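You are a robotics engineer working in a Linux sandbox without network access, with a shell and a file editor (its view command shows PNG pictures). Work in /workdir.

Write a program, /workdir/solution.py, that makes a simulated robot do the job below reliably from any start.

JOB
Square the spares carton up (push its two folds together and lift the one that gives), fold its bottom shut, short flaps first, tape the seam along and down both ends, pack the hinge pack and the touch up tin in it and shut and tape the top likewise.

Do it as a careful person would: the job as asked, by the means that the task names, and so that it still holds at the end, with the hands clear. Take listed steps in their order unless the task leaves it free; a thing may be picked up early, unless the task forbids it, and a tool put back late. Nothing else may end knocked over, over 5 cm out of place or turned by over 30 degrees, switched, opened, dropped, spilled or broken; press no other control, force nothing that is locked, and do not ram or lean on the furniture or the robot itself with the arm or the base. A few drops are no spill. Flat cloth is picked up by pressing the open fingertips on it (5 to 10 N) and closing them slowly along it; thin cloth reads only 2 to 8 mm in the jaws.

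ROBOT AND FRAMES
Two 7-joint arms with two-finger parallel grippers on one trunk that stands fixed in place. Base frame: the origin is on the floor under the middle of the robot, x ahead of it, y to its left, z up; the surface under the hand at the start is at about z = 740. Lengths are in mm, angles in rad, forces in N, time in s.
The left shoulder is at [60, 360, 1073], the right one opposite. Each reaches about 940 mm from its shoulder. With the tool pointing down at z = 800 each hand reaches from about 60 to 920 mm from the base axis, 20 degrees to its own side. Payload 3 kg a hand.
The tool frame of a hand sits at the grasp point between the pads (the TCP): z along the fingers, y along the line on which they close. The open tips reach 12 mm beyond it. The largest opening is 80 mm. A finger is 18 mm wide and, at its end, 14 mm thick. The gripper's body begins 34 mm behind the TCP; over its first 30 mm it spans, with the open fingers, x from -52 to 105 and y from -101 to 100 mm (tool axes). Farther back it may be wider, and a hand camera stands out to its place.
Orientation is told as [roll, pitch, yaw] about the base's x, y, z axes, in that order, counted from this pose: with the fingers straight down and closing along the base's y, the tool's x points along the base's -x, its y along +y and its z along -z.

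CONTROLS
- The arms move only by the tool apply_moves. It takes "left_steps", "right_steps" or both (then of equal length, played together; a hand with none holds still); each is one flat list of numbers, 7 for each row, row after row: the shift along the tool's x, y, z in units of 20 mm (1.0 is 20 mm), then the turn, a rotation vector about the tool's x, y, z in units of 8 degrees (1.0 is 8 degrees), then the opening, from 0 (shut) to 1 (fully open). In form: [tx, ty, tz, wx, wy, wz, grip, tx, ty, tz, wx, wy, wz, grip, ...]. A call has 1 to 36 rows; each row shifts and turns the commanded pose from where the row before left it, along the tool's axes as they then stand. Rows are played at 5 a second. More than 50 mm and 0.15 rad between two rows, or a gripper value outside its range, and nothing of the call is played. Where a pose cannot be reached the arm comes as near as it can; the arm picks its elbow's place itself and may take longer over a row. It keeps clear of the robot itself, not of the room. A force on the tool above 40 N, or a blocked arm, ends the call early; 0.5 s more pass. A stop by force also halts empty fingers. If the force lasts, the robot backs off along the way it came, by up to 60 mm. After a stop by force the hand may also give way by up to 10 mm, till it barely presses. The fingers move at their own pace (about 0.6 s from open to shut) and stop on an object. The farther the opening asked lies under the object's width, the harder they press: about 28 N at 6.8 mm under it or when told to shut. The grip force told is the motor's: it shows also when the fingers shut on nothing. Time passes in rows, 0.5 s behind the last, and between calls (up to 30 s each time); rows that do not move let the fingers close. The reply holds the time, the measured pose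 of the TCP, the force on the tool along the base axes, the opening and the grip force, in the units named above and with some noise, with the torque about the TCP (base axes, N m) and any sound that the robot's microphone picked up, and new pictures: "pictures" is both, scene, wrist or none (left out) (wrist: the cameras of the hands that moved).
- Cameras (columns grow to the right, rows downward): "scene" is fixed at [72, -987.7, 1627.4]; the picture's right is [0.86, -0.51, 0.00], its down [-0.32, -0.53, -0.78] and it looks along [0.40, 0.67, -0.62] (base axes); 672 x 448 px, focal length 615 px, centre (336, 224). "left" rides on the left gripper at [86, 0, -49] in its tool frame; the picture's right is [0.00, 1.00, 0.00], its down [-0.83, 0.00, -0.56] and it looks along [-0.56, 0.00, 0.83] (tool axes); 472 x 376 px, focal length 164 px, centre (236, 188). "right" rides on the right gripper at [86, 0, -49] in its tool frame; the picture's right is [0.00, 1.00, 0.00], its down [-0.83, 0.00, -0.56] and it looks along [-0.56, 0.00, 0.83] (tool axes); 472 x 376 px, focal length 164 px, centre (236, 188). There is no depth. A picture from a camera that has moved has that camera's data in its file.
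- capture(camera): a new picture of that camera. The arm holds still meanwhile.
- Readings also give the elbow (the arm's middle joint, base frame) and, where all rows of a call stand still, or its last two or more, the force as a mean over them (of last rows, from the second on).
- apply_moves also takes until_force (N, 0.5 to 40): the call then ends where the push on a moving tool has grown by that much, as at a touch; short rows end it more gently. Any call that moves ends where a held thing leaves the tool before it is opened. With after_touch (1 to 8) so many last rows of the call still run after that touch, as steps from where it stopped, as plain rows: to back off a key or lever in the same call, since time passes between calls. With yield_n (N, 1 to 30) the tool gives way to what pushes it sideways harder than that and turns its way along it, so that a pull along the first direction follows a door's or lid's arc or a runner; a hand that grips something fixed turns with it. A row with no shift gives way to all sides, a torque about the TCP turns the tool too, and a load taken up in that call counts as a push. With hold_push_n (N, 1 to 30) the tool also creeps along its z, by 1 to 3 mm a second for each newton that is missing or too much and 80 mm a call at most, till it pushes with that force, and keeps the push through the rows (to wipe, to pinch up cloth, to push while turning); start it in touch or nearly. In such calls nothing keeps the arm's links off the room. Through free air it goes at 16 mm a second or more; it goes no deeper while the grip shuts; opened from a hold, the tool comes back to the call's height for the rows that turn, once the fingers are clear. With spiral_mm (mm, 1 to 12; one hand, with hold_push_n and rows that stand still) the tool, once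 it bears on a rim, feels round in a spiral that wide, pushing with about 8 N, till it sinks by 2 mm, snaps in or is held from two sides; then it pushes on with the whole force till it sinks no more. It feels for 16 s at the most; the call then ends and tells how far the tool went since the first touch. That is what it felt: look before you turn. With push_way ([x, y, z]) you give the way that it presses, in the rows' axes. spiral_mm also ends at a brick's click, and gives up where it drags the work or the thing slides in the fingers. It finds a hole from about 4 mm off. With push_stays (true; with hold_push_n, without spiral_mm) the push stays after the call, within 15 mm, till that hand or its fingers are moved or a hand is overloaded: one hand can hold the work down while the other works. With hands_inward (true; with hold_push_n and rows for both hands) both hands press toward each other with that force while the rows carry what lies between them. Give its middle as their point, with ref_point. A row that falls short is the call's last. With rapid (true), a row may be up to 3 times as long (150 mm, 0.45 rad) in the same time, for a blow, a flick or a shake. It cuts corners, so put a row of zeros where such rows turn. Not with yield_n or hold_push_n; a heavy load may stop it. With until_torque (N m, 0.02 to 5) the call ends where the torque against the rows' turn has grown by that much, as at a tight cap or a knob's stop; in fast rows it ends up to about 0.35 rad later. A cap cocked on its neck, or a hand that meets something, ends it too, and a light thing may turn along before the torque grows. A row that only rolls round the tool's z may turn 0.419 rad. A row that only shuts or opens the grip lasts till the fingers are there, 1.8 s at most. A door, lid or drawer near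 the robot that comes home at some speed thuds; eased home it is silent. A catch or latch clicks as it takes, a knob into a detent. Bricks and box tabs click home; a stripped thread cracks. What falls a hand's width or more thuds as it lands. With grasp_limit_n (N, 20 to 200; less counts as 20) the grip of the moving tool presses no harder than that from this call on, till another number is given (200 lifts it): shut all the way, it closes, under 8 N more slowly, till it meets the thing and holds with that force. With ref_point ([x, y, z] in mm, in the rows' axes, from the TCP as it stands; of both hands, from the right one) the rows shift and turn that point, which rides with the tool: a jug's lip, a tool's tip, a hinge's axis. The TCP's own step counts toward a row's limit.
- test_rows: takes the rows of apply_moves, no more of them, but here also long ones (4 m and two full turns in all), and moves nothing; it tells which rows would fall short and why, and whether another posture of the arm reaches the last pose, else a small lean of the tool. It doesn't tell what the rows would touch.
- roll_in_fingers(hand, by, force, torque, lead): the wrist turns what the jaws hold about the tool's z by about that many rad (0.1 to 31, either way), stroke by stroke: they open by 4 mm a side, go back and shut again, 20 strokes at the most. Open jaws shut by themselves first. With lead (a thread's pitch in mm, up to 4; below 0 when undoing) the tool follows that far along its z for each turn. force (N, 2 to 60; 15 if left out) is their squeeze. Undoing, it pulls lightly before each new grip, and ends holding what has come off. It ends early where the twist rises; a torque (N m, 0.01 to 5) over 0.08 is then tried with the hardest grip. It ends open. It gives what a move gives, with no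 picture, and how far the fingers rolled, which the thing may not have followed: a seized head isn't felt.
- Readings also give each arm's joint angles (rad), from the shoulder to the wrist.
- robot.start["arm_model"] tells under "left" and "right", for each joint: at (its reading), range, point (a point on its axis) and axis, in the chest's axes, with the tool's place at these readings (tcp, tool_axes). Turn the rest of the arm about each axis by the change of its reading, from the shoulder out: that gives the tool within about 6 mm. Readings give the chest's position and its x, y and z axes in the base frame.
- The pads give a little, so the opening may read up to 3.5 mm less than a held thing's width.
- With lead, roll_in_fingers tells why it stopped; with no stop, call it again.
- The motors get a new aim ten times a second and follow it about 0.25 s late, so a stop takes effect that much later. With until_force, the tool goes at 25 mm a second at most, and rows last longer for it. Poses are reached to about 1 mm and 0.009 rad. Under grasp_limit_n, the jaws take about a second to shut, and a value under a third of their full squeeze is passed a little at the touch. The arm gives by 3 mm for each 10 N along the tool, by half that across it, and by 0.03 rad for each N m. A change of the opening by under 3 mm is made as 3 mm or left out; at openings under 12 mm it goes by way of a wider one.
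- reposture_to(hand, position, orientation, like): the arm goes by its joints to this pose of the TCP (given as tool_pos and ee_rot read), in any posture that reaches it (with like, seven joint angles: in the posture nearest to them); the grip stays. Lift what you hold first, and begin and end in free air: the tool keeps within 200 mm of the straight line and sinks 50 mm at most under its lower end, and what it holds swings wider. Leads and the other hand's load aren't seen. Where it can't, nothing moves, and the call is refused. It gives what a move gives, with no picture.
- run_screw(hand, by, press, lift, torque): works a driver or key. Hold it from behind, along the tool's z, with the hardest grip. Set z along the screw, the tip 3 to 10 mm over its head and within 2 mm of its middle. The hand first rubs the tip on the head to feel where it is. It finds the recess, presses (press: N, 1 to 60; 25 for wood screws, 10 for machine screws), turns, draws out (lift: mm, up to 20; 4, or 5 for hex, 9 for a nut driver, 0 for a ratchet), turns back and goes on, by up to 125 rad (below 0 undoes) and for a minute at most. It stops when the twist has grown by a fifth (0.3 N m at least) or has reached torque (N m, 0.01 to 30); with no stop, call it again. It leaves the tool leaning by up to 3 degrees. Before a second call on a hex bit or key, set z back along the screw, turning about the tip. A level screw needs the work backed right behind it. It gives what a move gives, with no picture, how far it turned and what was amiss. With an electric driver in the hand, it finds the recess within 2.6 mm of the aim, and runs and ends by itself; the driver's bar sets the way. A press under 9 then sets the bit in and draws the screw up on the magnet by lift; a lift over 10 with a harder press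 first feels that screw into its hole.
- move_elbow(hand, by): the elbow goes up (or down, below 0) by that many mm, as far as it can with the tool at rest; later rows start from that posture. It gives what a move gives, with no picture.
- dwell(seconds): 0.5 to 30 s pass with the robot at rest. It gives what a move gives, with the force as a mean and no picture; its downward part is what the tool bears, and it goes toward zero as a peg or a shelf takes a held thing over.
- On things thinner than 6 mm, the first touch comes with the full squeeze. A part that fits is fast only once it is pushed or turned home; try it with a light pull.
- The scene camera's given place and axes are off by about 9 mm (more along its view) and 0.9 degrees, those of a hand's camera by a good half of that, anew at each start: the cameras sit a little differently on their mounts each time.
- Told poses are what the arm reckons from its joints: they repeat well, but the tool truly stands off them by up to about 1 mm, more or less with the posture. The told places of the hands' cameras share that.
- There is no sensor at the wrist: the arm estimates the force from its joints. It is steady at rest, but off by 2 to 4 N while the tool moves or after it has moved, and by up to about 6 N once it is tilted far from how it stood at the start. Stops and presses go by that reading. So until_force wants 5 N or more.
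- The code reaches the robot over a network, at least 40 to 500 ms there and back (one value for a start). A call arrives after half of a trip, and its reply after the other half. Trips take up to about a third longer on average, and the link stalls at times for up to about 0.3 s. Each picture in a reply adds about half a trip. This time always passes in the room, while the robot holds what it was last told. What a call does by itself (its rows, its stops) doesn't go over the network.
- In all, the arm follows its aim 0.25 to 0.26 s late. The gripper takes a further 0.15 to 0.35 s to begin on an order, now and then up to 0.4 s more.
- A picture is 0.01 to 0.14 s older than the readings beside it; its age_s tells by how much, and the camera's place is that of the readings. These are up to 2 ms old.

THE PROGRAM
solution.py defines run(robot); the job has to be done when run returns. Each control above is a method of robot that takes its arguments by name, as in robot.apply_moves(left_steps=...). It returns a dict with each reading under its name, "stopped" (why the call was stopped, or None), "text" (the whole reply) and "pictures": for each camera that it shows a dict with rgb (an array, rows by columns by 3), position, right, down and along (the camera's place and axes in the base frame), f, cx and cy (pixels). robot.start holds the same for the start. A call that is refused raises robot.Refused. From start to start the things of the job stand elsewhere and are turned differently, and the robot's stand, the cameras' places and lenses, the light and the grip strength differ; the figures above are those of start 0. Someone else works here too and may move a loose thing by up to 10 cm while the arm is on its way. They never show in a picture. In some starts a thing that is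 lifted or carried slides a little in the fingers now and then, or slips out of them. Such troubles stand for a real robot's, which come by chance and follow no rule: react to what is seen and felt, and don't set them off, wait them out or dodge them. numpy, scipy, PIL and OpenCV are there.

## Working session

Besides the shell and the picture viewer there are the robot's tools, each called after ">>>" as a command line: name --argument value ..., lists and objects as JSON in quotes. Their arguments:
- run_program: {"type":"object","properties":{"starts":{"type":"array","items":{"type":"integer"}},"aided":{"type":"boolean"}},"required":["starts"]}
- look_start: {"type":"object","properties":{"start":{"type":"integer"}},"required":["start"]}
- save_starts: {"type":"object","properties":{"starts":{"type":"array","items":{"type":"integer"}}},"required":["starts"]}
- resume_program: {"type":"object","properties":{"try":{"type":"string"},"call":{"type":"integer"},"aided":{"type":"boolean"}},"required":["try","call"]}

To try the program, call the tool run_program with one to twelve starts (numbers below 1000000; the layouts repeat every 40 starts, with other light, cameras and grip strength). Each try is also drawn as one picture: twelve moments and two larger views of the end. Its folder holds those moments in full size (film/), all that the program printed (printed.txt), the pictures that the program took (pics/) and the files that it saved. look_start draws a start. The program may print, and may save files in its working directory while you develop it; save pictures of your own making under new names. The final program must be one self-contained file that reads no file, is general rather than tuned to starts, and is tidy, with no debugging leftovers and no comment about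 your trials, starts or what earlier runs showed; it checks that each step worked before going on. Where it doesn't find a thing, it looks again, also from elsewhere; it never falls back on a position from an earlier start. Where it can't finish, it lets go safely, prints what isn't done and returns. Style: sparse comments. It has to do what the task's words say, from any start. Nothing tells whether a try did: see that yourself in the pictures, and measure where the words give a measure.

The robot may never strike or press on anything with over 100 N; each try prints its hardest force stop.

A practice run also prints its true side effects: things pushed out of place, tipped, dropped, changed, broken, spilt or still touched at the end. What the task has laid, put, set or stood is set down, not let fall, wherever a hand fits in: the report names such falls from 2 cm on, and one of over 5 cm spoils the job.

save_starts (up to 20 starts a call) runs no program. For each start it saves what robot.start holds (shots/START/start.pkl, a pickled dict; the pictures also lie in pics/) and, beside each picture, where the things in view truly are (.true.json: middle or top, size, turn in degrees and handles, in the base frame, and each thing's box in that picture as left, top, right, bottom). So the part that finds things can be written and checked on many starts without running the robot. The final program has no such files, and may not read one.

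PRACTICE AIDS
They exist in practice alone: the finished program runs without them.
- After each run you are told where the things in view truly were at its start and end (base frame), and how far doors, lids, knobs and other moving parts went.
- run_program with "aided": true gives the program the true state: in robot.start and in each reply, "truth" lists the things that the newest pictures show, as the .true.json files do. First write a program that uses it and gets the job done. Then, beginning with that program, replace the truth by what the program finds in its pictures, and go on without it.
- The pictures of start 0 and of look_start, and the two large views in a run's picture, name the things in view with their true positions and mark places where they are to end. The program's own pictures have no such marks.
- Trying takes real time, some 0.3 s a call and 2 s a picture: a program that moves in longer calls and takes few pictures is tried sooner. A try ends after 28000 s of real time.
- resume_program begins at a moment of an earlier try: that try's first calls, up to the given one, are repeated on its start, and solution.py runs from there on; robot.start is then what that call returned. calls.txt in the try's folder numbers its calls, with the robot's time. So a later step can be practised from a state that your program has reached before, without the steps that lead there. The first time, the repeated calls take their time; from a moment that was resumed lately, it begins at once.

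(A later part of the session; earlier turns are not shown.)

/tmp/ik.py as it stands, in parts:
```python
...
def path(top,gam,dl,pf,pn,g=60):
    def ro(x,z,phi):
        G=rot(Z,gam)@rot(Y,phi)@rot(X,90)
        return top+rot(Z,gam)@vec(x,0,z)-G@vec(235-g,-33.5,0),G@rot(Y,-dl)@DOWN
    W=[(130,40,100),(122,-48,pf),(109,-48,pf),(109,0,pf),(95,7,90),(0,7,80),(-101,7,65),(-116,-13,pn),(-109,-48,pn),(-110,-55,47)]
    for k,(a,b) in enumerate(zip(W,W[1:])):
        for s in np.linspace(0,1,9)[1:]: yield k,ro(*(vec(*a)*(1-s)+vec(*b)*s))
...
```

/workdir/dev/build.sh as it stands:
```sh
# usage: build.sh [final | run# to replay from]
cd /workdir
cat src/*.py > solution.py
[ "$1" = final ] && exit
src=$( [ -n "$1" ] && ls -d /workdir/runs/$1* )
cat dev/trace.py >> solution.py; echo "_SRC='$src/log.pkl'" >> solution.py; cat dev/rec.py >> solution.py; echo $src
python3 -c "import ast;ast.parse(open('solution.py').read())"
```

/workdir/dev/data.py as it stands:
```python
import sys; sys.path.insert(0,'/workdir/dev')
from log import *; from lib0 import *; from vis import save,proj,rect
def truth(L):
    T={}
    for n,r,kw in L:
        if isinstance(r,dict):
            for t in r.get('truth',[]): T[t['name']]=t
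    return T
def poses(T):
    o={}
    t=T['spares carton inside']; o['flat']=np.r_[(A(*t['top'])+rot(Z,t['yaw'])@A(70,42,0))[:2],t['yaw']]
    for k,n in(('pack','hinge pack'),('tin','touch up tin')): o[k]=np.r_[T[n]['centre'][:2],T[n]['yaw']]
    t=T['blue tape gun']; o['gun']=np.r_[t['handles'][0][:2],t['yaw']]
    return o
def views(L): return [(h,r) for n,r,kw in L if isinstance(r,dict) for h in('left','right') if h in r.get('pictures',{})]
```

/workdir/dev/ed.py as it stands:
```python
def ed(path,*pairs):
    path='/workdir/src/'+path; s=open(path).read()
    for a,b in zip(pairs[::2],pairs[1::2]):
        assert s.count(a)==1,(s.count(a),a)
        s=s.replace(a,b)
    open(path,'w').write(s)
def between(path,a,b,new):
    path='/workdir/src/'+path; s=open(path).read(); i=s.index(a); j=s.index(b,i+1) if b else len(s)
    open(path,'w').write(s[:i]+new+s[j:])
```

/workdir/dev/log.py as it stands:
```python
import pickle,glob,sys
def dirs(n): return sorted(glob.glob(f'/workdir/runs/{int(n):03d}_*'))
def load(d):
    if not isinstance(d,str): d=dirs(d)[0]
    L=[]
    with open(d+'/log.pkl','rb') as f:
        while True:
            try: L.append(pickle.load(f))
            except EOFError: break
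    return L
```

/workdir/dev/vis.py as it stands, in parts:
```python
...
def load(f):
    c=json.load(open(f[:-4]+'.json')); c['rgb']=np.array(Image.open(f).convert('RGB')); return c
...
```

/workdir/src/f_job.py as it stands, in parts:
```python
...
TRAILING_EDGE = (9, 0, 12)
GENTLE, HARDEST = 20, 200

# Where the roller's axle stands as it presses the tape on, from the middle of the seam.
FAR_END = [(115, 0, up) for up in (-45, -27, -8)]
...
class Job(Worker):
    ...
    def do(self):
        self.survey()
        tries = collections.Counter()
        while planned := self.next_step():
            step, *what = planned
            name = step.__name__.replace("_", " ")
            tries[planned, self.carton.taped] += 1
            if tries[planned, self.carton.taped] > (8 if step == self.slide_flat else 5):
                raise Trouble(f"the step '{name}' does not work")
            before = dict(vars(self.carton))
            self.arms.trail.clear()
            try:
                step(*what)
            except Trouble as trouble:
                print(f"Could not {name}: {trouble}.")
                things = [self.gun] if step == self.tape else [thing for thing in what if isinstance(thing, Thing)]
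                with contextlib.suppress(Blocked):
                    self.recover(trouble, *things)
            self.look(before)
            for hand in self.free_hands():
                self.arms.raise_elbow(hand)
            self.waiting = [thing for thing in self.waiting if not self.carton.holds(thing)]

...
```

View /workdir/v/finals.png

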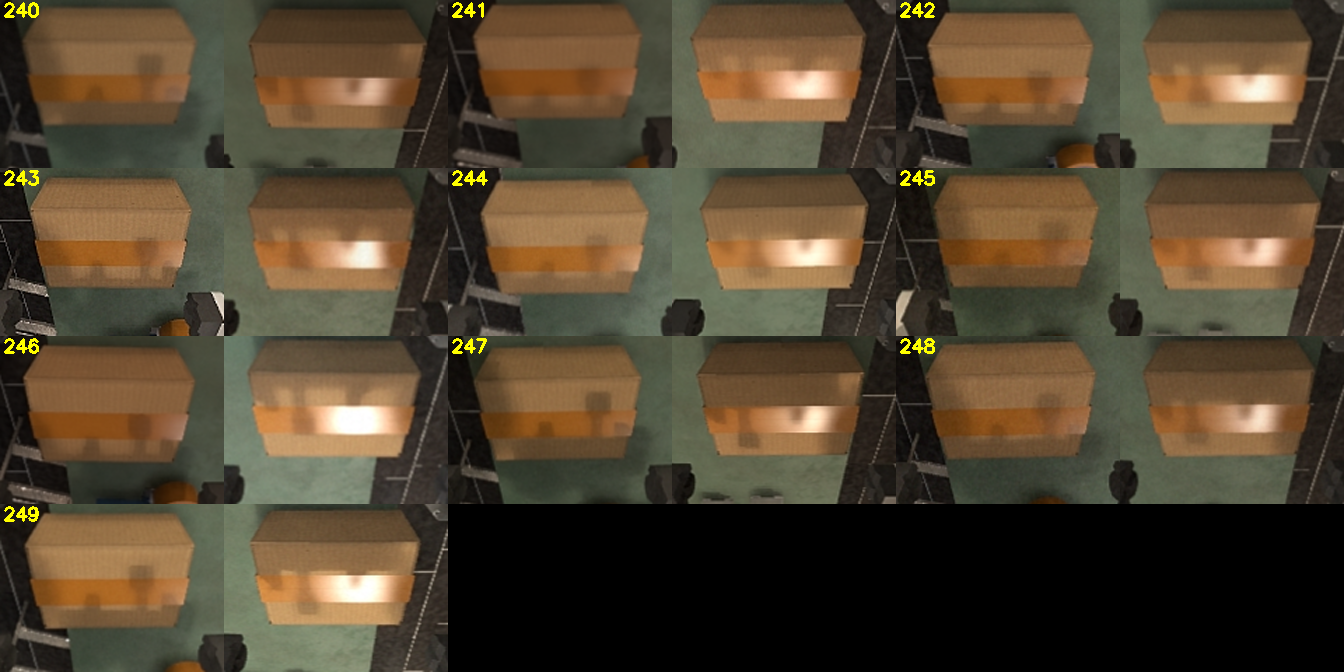

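View /workdir/v/finals2.png

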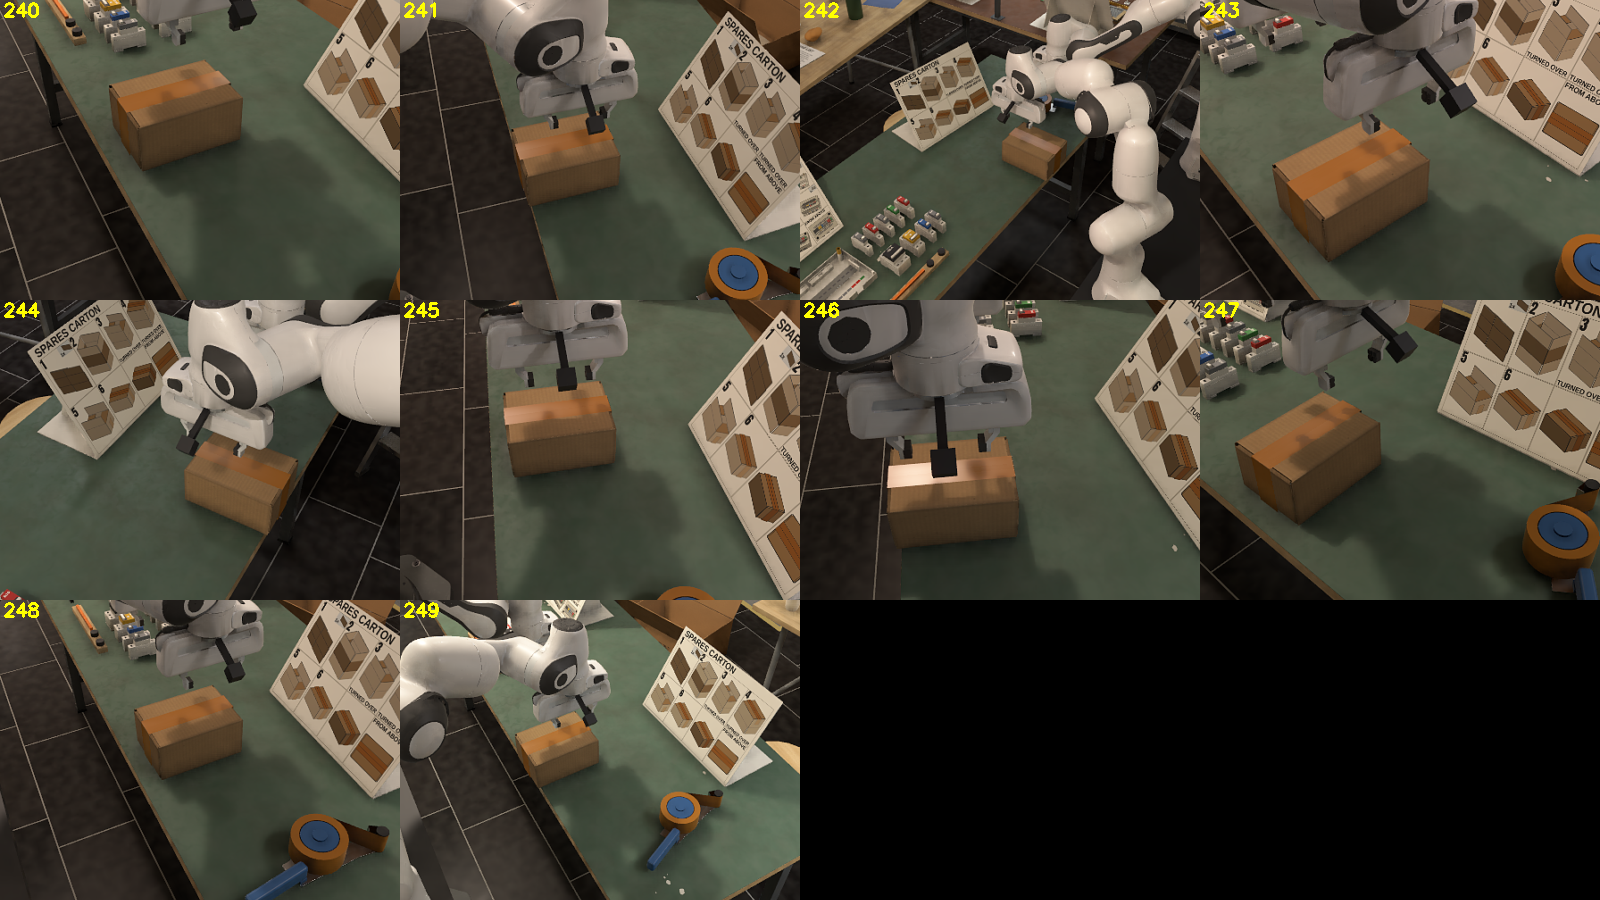

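```bash
cd /workdir; python3 - <<'E'
import cv2,numpy as np,glob
d='runs/079_start243/pics/'
names=['325_left','327_left','331_left','339_left','342_left','347_left','353_left','354_left','366_left','370_left','375_left','376_left','379_left','384_left','390_left','391_left','402_left','407_left','412_left','413_left','416_left','420_left','429_left','430_left']
ims=[]
for n in names:
    im=cv2.imread(d+n+'.png')[::-1,::-1].copy(); im=cv2.resize(im,None,fx=.6,fy=.6,interpolation=cv2.INTER_AREA); cv2.putText(im,n,(3,16),0,.6,(0,255,255),2); ims.append(im)
cv2.imwrite('v/a.png',np.vstack([np.hstack(ims[i:i+4]) for i in range(0,len(ims),4)]))
E
sed -n 275,385p runs/079_start243/calls.txt | awk '{printf "%s:%s ",$1,$2}'
```

```text
275:798.9 276:800.7 277:802.5 278:804.9 279:807.0 280:808.1 281:809.8 282:812.0 283:816.5 284:819.2 285:820.7 286:823.4 287:825.9 288:827.0 289:830.6 290:833.1 291:834.8 292:836.8 293:839.1 294:841.2 295:842.4 296:844.0 297:846.2 298:848.3 299:851.3 300:854.0 301:856.9 302:860.3 303:863.7 304:867.0 305:868.5 306:871.8 307:878.7 308:879.7 309:881.0 310:882.1 311:884.9 312:886.8 313:888.5 314:890.5 315:892.8 316:895.0 317:896.1 318:897.8 319:899.9 320:902.7 321:905.4 322:908.3 323:911.7 324:915.4 325:917.6 326:919.4 327:921.5 328:923.9 329:926.0 330:927.1 331:928.8 332:930.9 333:932.7 334:935.8 335:938.8 336:941.9 337:945.5 338:949.2 339:952.5 340:954.1 341:957.4 342:964.3 343:965.2 344:966.7 345:968.6 346:971.3 347:973.1 348:974.9 349:976.9 350:979.2 351:981.2 352:982.3 353:984.0 354:985.6 355:989.6 356:992.3 357:994.4 358:998.9 359:1002.3 360:1004.5 361:1006.3 362:1008.2 363:1010.5 364:1012.7 365:1013.8 366:1015.5 367:1017.8 368:1022.0 369:1024.7 370:1026.2 371:1028.4 372:1031.0 373:1032.1 374:1035.7 375:1037.8 376:1039.3 377:1042.6 378:1049.6 379:1050.6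 380:1052.0 381:1053.2 382:1055.2 383:1058.0 384:1061.4 385:1064.4 
```

View /workdir/v/a.png

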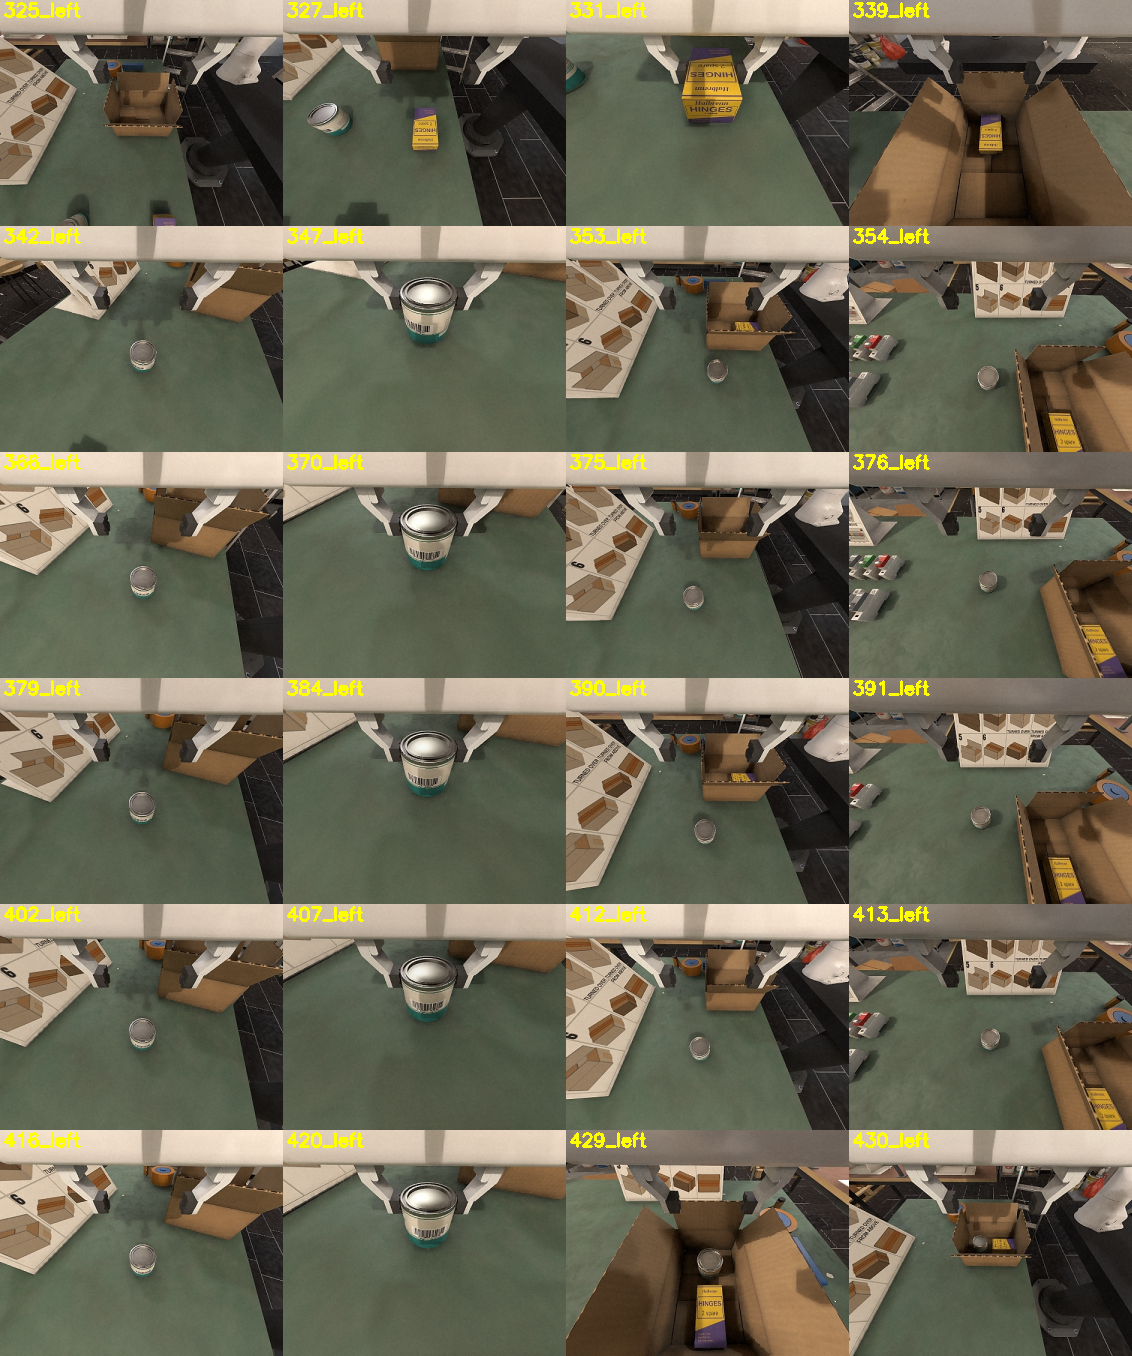

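```bash
cd /workdir; cat dev/slips.py; python3 - <<'E'
import sys,glob,os; sys.path.insert(0,'/workdir/dev')
from data import load
import numpy as np
for d in sorted(glob.glob('/workdir/runs/0[5-6]*/log.pkl'))[-14:]:
    L=load(d[:-8]); o={}
    for n,r,kw in L:
        if isinstance(r,dict):
            for h in('left','right'):
                w,f=r.get(h+'_gripper_width',0),r.get(h+'_grasp_force',0)
                if f>3: o.setdefault((h[0],'tin' if w>52 else 'pack' if w>44 else 'gun' if w>18 else 'flap'),[]).append(f)
    print(d[14:-8],{k:round(float(np.median(v)),1) for k,v in o.items()})
E
```

```text
import glob,re,sys,os
import numpy as np
for d in sorted(glob.glob('/workdir/runs/*')):
    if int(d.split('/')[-1][:3])<int(sys.argv[1]) or not os.path.exists(d+'/out.txt'): continue
    last={}; t0={}
    txt=open(d+'/out.txt').read()
    if 'REPLAY' in txt: continue
    for l in txt.split('\n'):
        m=re.match(r'#(\d+) (\w+):\d+ t(\d+)',l)
        if not m: continue
        t=int(m[3])
        for k,pat in (('gun',r'in\[([^\]]*)\] p(\S+) d(\S+)'),('item',r'in\[([^\]]*)\] t(\S+)()')):
            g=re.search(pat,l)
            if k=='item' and m[2] not in('pick','set_aside','put_in'): last.pop(k,0); continue
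            if g:
                v=np.array(g[1].split(),float)
                if k not in last: t0[k]=t
                elif np.linalg.norm(v-last[k])>(6 if k=='gun' else 4) : print(d.split('/')[-1],k,'#'+m[1],m[2],f'+{t-t0[k]}s',last[k],'->',g[0])
                last[k]=v
            elif k in last and (('R[' in l and k=='gun') or k=='item'):
                if 'left the tool' in l or (k=='gun' and m[2] not in('put_gun_back','turn_gun_over') and ' w2' not in l.split('R[')[1]): print(d.split('/')[-1],k,'#'+m[1],m[2],f'+{t-t0[k]}s LOST',re.findall(r'row \d+',l),re.findall('R\[[^\]]*\]' if k=='gun' else 'L\[[^\]]*\]',l))
                if not(k=='gun' and ' w2' in l.split('R[')[1]): last.pop(k)
054_start30 {('l', 'tin'): 18.3, ('l', 'pack'): 18.1, ('l', 'flap'): 23.1, ('r', 'gun'): 22.9, ('r', 'flap'): 16.8}
055_start30 {('l', 'tin'): 18.3, ('l', 'pack'): 18.1, ('l', 'flap'): 23.1, ('r', 'gun'): 22.8, ('r', 'flap'): 16.8}
056_start21 {('r', 'gun'): 36.9}
056_start40 {('r', 'gun'): 20.0}
061_start28 {('l', 'pack'): 3.8, ('l', 'flap'): 22.6, ('r', 'gun'): 44.0, ('l', 'tin'): 16.7}
065_start23 {('l', 'pack'): 18.1, ('l', 'flap'): 25.1, ('r', 'gun'): 25.0, ('r', 'flap'): 20.0}
065_start32 {('l', 'pack'): 20.7, ('l', 'flap'): 21.1, ('r', 'flap'): 11.1, ('r', 'gun'): 21.1}
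065_start40 {('l', 'tin'): 19.9, ('l', 'pack'): 11.5, ('l', 'flap'): 19.6, ('r', 'flap'): 10.6, ('r', 'gun'): 19.9}
066_start10 {('l', 'tin'): 21.1, ('l', 'pack'): 20.5, ('l', 'flap'): 20.9, ('r', 'gun'): 21.0, ('r', 'flap'): 20.4}
066_start23 {('l', 'pack'): 18.2, ('l', 'flap'): 24.7, ('r', 'gun'): 25.0, ('r', 'flap'): 18.8}
066_start28 {('l', 'pack'): 17.0, ('l', 'flap'): 33.4, ('r', 'flap'): 3.2, ('r', 'gun'): 44.0, ('l', 'tin'): 4.5}
066_start32 {('l', 'pack'): 3.9, ('l', 'flap'): 21.1, ('r', 'gun'): 21.1, ('r', 'flap'): 16.5}
066_start40 {('l', 'tin'): 19.9, ('l', 'pack'): 3.6, ('l', 'flap'): 19.9, ('r', 'gun'): 20.0}
066_start7 {('l', 'tin'): 16.1, ('l', 'pack'): 16.1, ('l', 'flap'): 21.8, ('r', 'gun'): 27.1, ('r', 'flap'): 21.0}
```

```bash
cd /workdir; for d in runs/06[4-9]* runs/07[019]*; do [ -f $d/printed.txt ] && n=$(grep -c "hand is empty" $d/printed.txt) && echo "${d#runs/}: $(grep 'hand is empty' $d/printed.txt | sed 's/Could not //; s/: the hand.*//' | tr '\n' ',')"; done
```

```text
064_start101: take gun,
064_start110: take gun,tape,
064_start115: set aside,put in,
064_start120: take gun,take gun,
064_start130: set aside,
064_start135: tape,take gun,
068_start164: tape,put gun back,
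068_start165: set aside,set aside,set aside,
068_start171: put in,
069_start172: put in,
069_start173: set aside,
069_start174: set aside,take gun,
069_start175: set aside,tape,take gun,
069_start179: set aside,
069_start183: put in,put in,
070_start187: tape,
070_start191: put in,
070_start193: take gun,
070_start194: set aside,
070_start195: set aside,
071_start196: tape,
079_start240: set aside,put in,
079_start243: tape,put gun back,put in,put in,put in,put in,
079_start245: put in,
079_start248: set aside,
079_start249: take gun,
```

```bash
cd /workdir; python3 - <<'E'
import sys,glob,os; sys.path.insert(0,'/workdir/dev')
from data import load
import numpy as np
for d in ['066_start28','066_start32','066_start7','061_start28','065_start40']:
    L=load('/workdir/runs/'+d); o=[]
    for k,(n,r,kw) in enumerate(L):
        if isinstance(r,dict):
            w,f=r.get('left_gripper_width',0),r.get('left_grasp_force',0)
            if f>3 and w>44: o.append(f"{k}:{w:.0f}/{f:.0f}/g{kw.get('left_steps',[9])[-1]:.1f}")
    print(d,' '.join(o))
E
```

```text
066_start28 10:49/17/g0.0 11:49/17/g0.0 12:49/17/g0.0 13:49/17/g0.0 14:49/17/g0.0 15:49/17/g0.0 82:67/4/g0.6 83:49/4/g9.0
066_start32 10:49/21/g0.0 11:49/21/g0.0 12:49/22/g0.0 13:49/20/g0.0 14:49/21/g0.0 15:49/20/g0.0 93:50/3/g0.6 95:50/3/g9.0 166:50/4/g0.6 167:50/4/g9.0 168:50/4/g9.0 169:50/4/g9.0 170:50/4/g9.0 171:50/4/g9.0 172:50/4/g9.0 173:50/4/g9.0 174:50/4/g9.0 175:50/4/g9.0 176:50/4/g9.0 177:50/3/g9.0 178:50/4/g9.0 179:50/4/g9.0 180:50/4/g9.0 181:50/3/g9.0 182:50/4/g9.0 183:50/4/g9.0 184:50/4/g9.0
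066_start7 10:56/16/g0.0 11:56/16/g0.0 12:56/16/g0.0 13:56/16/g0.0 14:56/16/g0.0 15:56/16/g0.0 24:49/16/g0.0 25:49/16/g0.0 26:49/16/g0.0 27:49/16/g0.0 28:49/15/g0.0 29:49/16/g0.0 101:50/3/g0.6
061_start28 10:49/17/g0.0 11:49/17/g0.0 12:49/17/g0.0 13:49/17/g0.0 14:49/17/g0.0 15:49/17/g0.0 82:64/4/g0.6 83:48/3/g9.0 84:48/3/g9.0 85:48/3/g9.0 86:48/3/g9.0 98:48/3/g9.0 152:49/17/g0.0 153:49/17/g0.0 154:49/18/g0.0 155:49/17/g0.0 156:49/17/g0.0 157:49/17/g0.0 158:49/17/g0.0 167:56/17/g0.0 168:56/17/g0.0 169:56/17/g0.0 170:56/17/g0.0 171:56/17/g0.0 172:56/16/g0.0 173:56/17/g0.0 227:49/5/g0.6 228:48/4/g9.0 229:48/4/g9.0 230:48/4/g9.0 231:48/4/g9.0 232:48/4/g9.0 233:48/4/g9.0 234:48/4/g9.0 235:48/4/g9.0 236:48/3/g9.0 237:48/4/g9.0 238:48/3/g9.0 239:48/3/g9.0 240:48/4/g9.0 241:48/4/g9.0 242:48/3/g9.0 243:48/4/g9.0
065_start40 10:56/20/g0.0 11:56/20/g0.0 12:56/20/g0.0 13:56/20/g0.0 14:56/20/g0.0 15:56/20/g0.0 24:49/20/g0.0 25:49/20/g0.0 26:49/20/g0.0 27:49/20/g0.0 28:49/20/g0.0 29:49/19/g0.0 105:49/3/g9.0 140:50/4/g9.0 141:50/3/g9.0 142:50/3/g9.0 144:50/4/g9.0 146:50/3/g9.0
```

```bash
cd /workdir; ls runs/079_start249/pics | grep png | tr '\n' ' '
```

```text
000_left.png 000_right.png 000_scene.png 001_left.png 001_right.png 002_left.png 002_right.png 003_left.png 003_right.png 005_left.png 005_right.png 006_left.png 006_right.png 010_left.png 017_left.png 018_left.png 020_left.png 020_right.png 023_left.png 028_left.png 037_left.png 038_left.png 038_right.png 041_left.png 046_left.png 055_left.png 057_left.png 057_right.png 064_left.png 064_right.png 071_left.png 071_right.png 085_left.png 085_right.png 096_left.png 096_right.png 103_left.png 103_right.png 113_left.png 113_right.png 120_left.png 120_right.png 128_left.png 128_right.png 130_right.png 131_right.png 137_left.png 143_right.png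 182_right.png 187_right.png 193_right.png 195_left.png 195_right.png 205_left.png 205_right.png 214_left.png 214_right.png 220_left.png 220_right.png 222_left.png 226_left.png 235_left.png 236_left.png 236_right.png 238_left.png 243_left.png 251_left.png 252_left.png 252_right.png 257_left.png 257_right.png 265_left.png 265_right.png 271_left.png 271_right.png 280_left.png 280_right.png 287_left.png 287_right.png 294_left.png 294_right.png 297_right.png 298_right.png 305_right.png 306_right.png 307_left.png 307_right.png 310_right.png 311_right.png 316_left.png 321_right.png 335_right.png 340_right.png 346_right.png 348_left.png 348_right.png 350_right.png 351_right.png 356_left.png 362_right.png 400_right.png 405_right.png 411_right.png 413_left.png 413_right.png 
```

View /workdir/runs/079_start249/film.png

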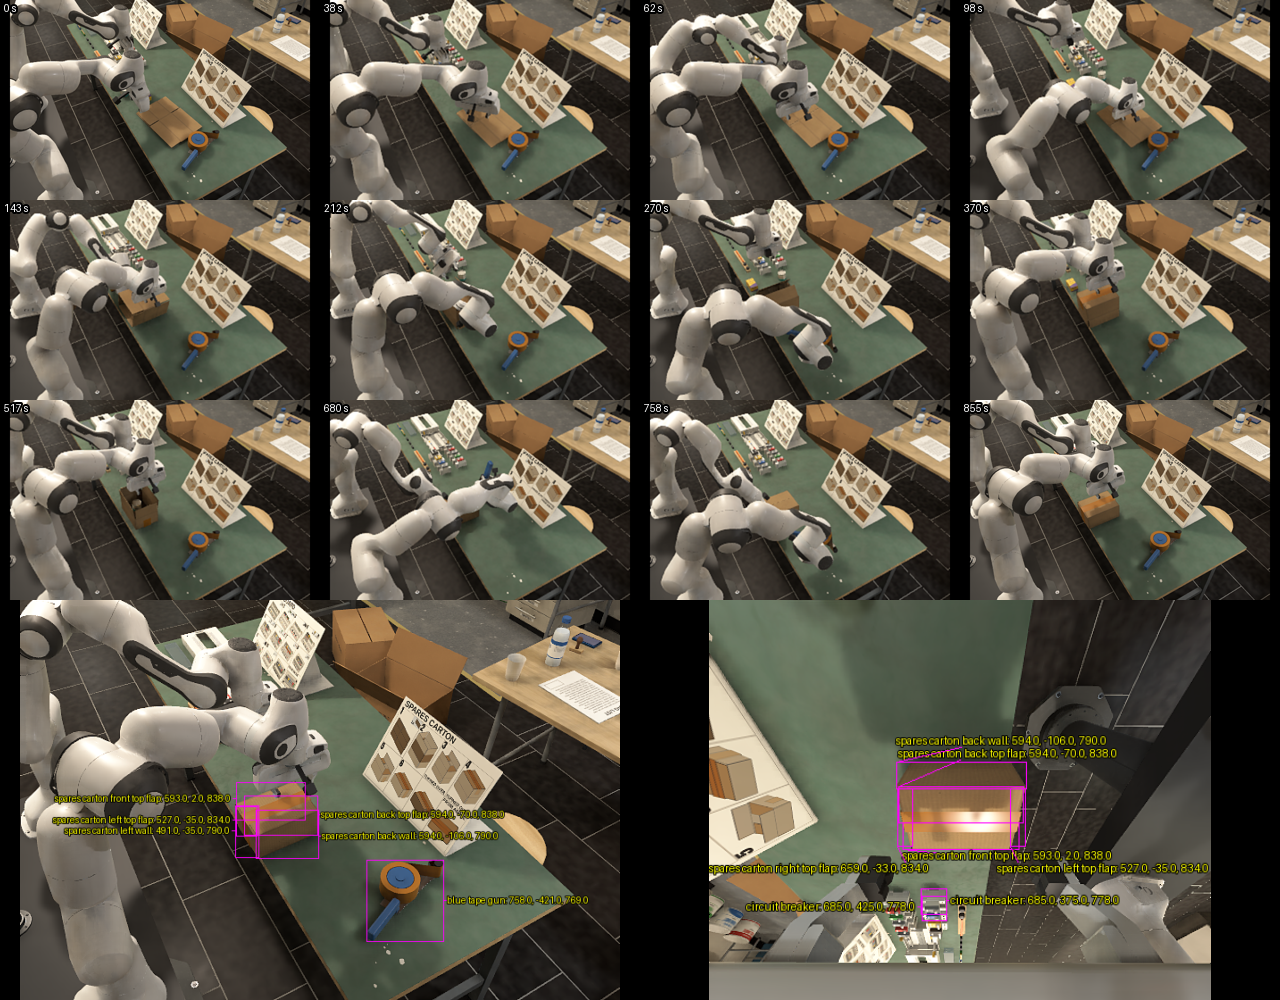

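```bash
cd /workdir; python3 - <<'E'
exec(open('dev/ed.py').read())
ed('f_job.py','> (8 if step == self.slide_flat else 5):','> MOST_TRIES:','GENTLE, HARDEST = 20, 200\n','GENTLE, HARDEST = 20, 200\nMOST_TRIES = 9\n')
E
diff -r src keep/src079; N=2 python3 dev/mock.py | head -3; sh dev/build.sh final; cp solution.py keep/v080.py; rm -rf keep/src080; cp -r src keep/src080; python3 -c "import ast;ast.parse(open('solution.py').read())"
```

```text
diff -r src/f_job.py keep/src079/f_job.py
6d5
< MOST_TRIES = 9
734c733
<             if tries[planned, self.carton.taped] > MOST_TRIES:
---
>             if tries[planned, self.carton.taped] > (8 if step == self.slide_flat else 5):
049_start15 289 {'views': 711, 'pick': 711, 'set_aside': 706, 'turn_seam_ahead': 712} The carton is packed, and shut and taped at both ends.
420 Stopped, as the step 'retrieve gun' does not work. Still to do: shut a
247 Stopped, as the step 'retrieve gun' does not work. Still to do: shut a
```

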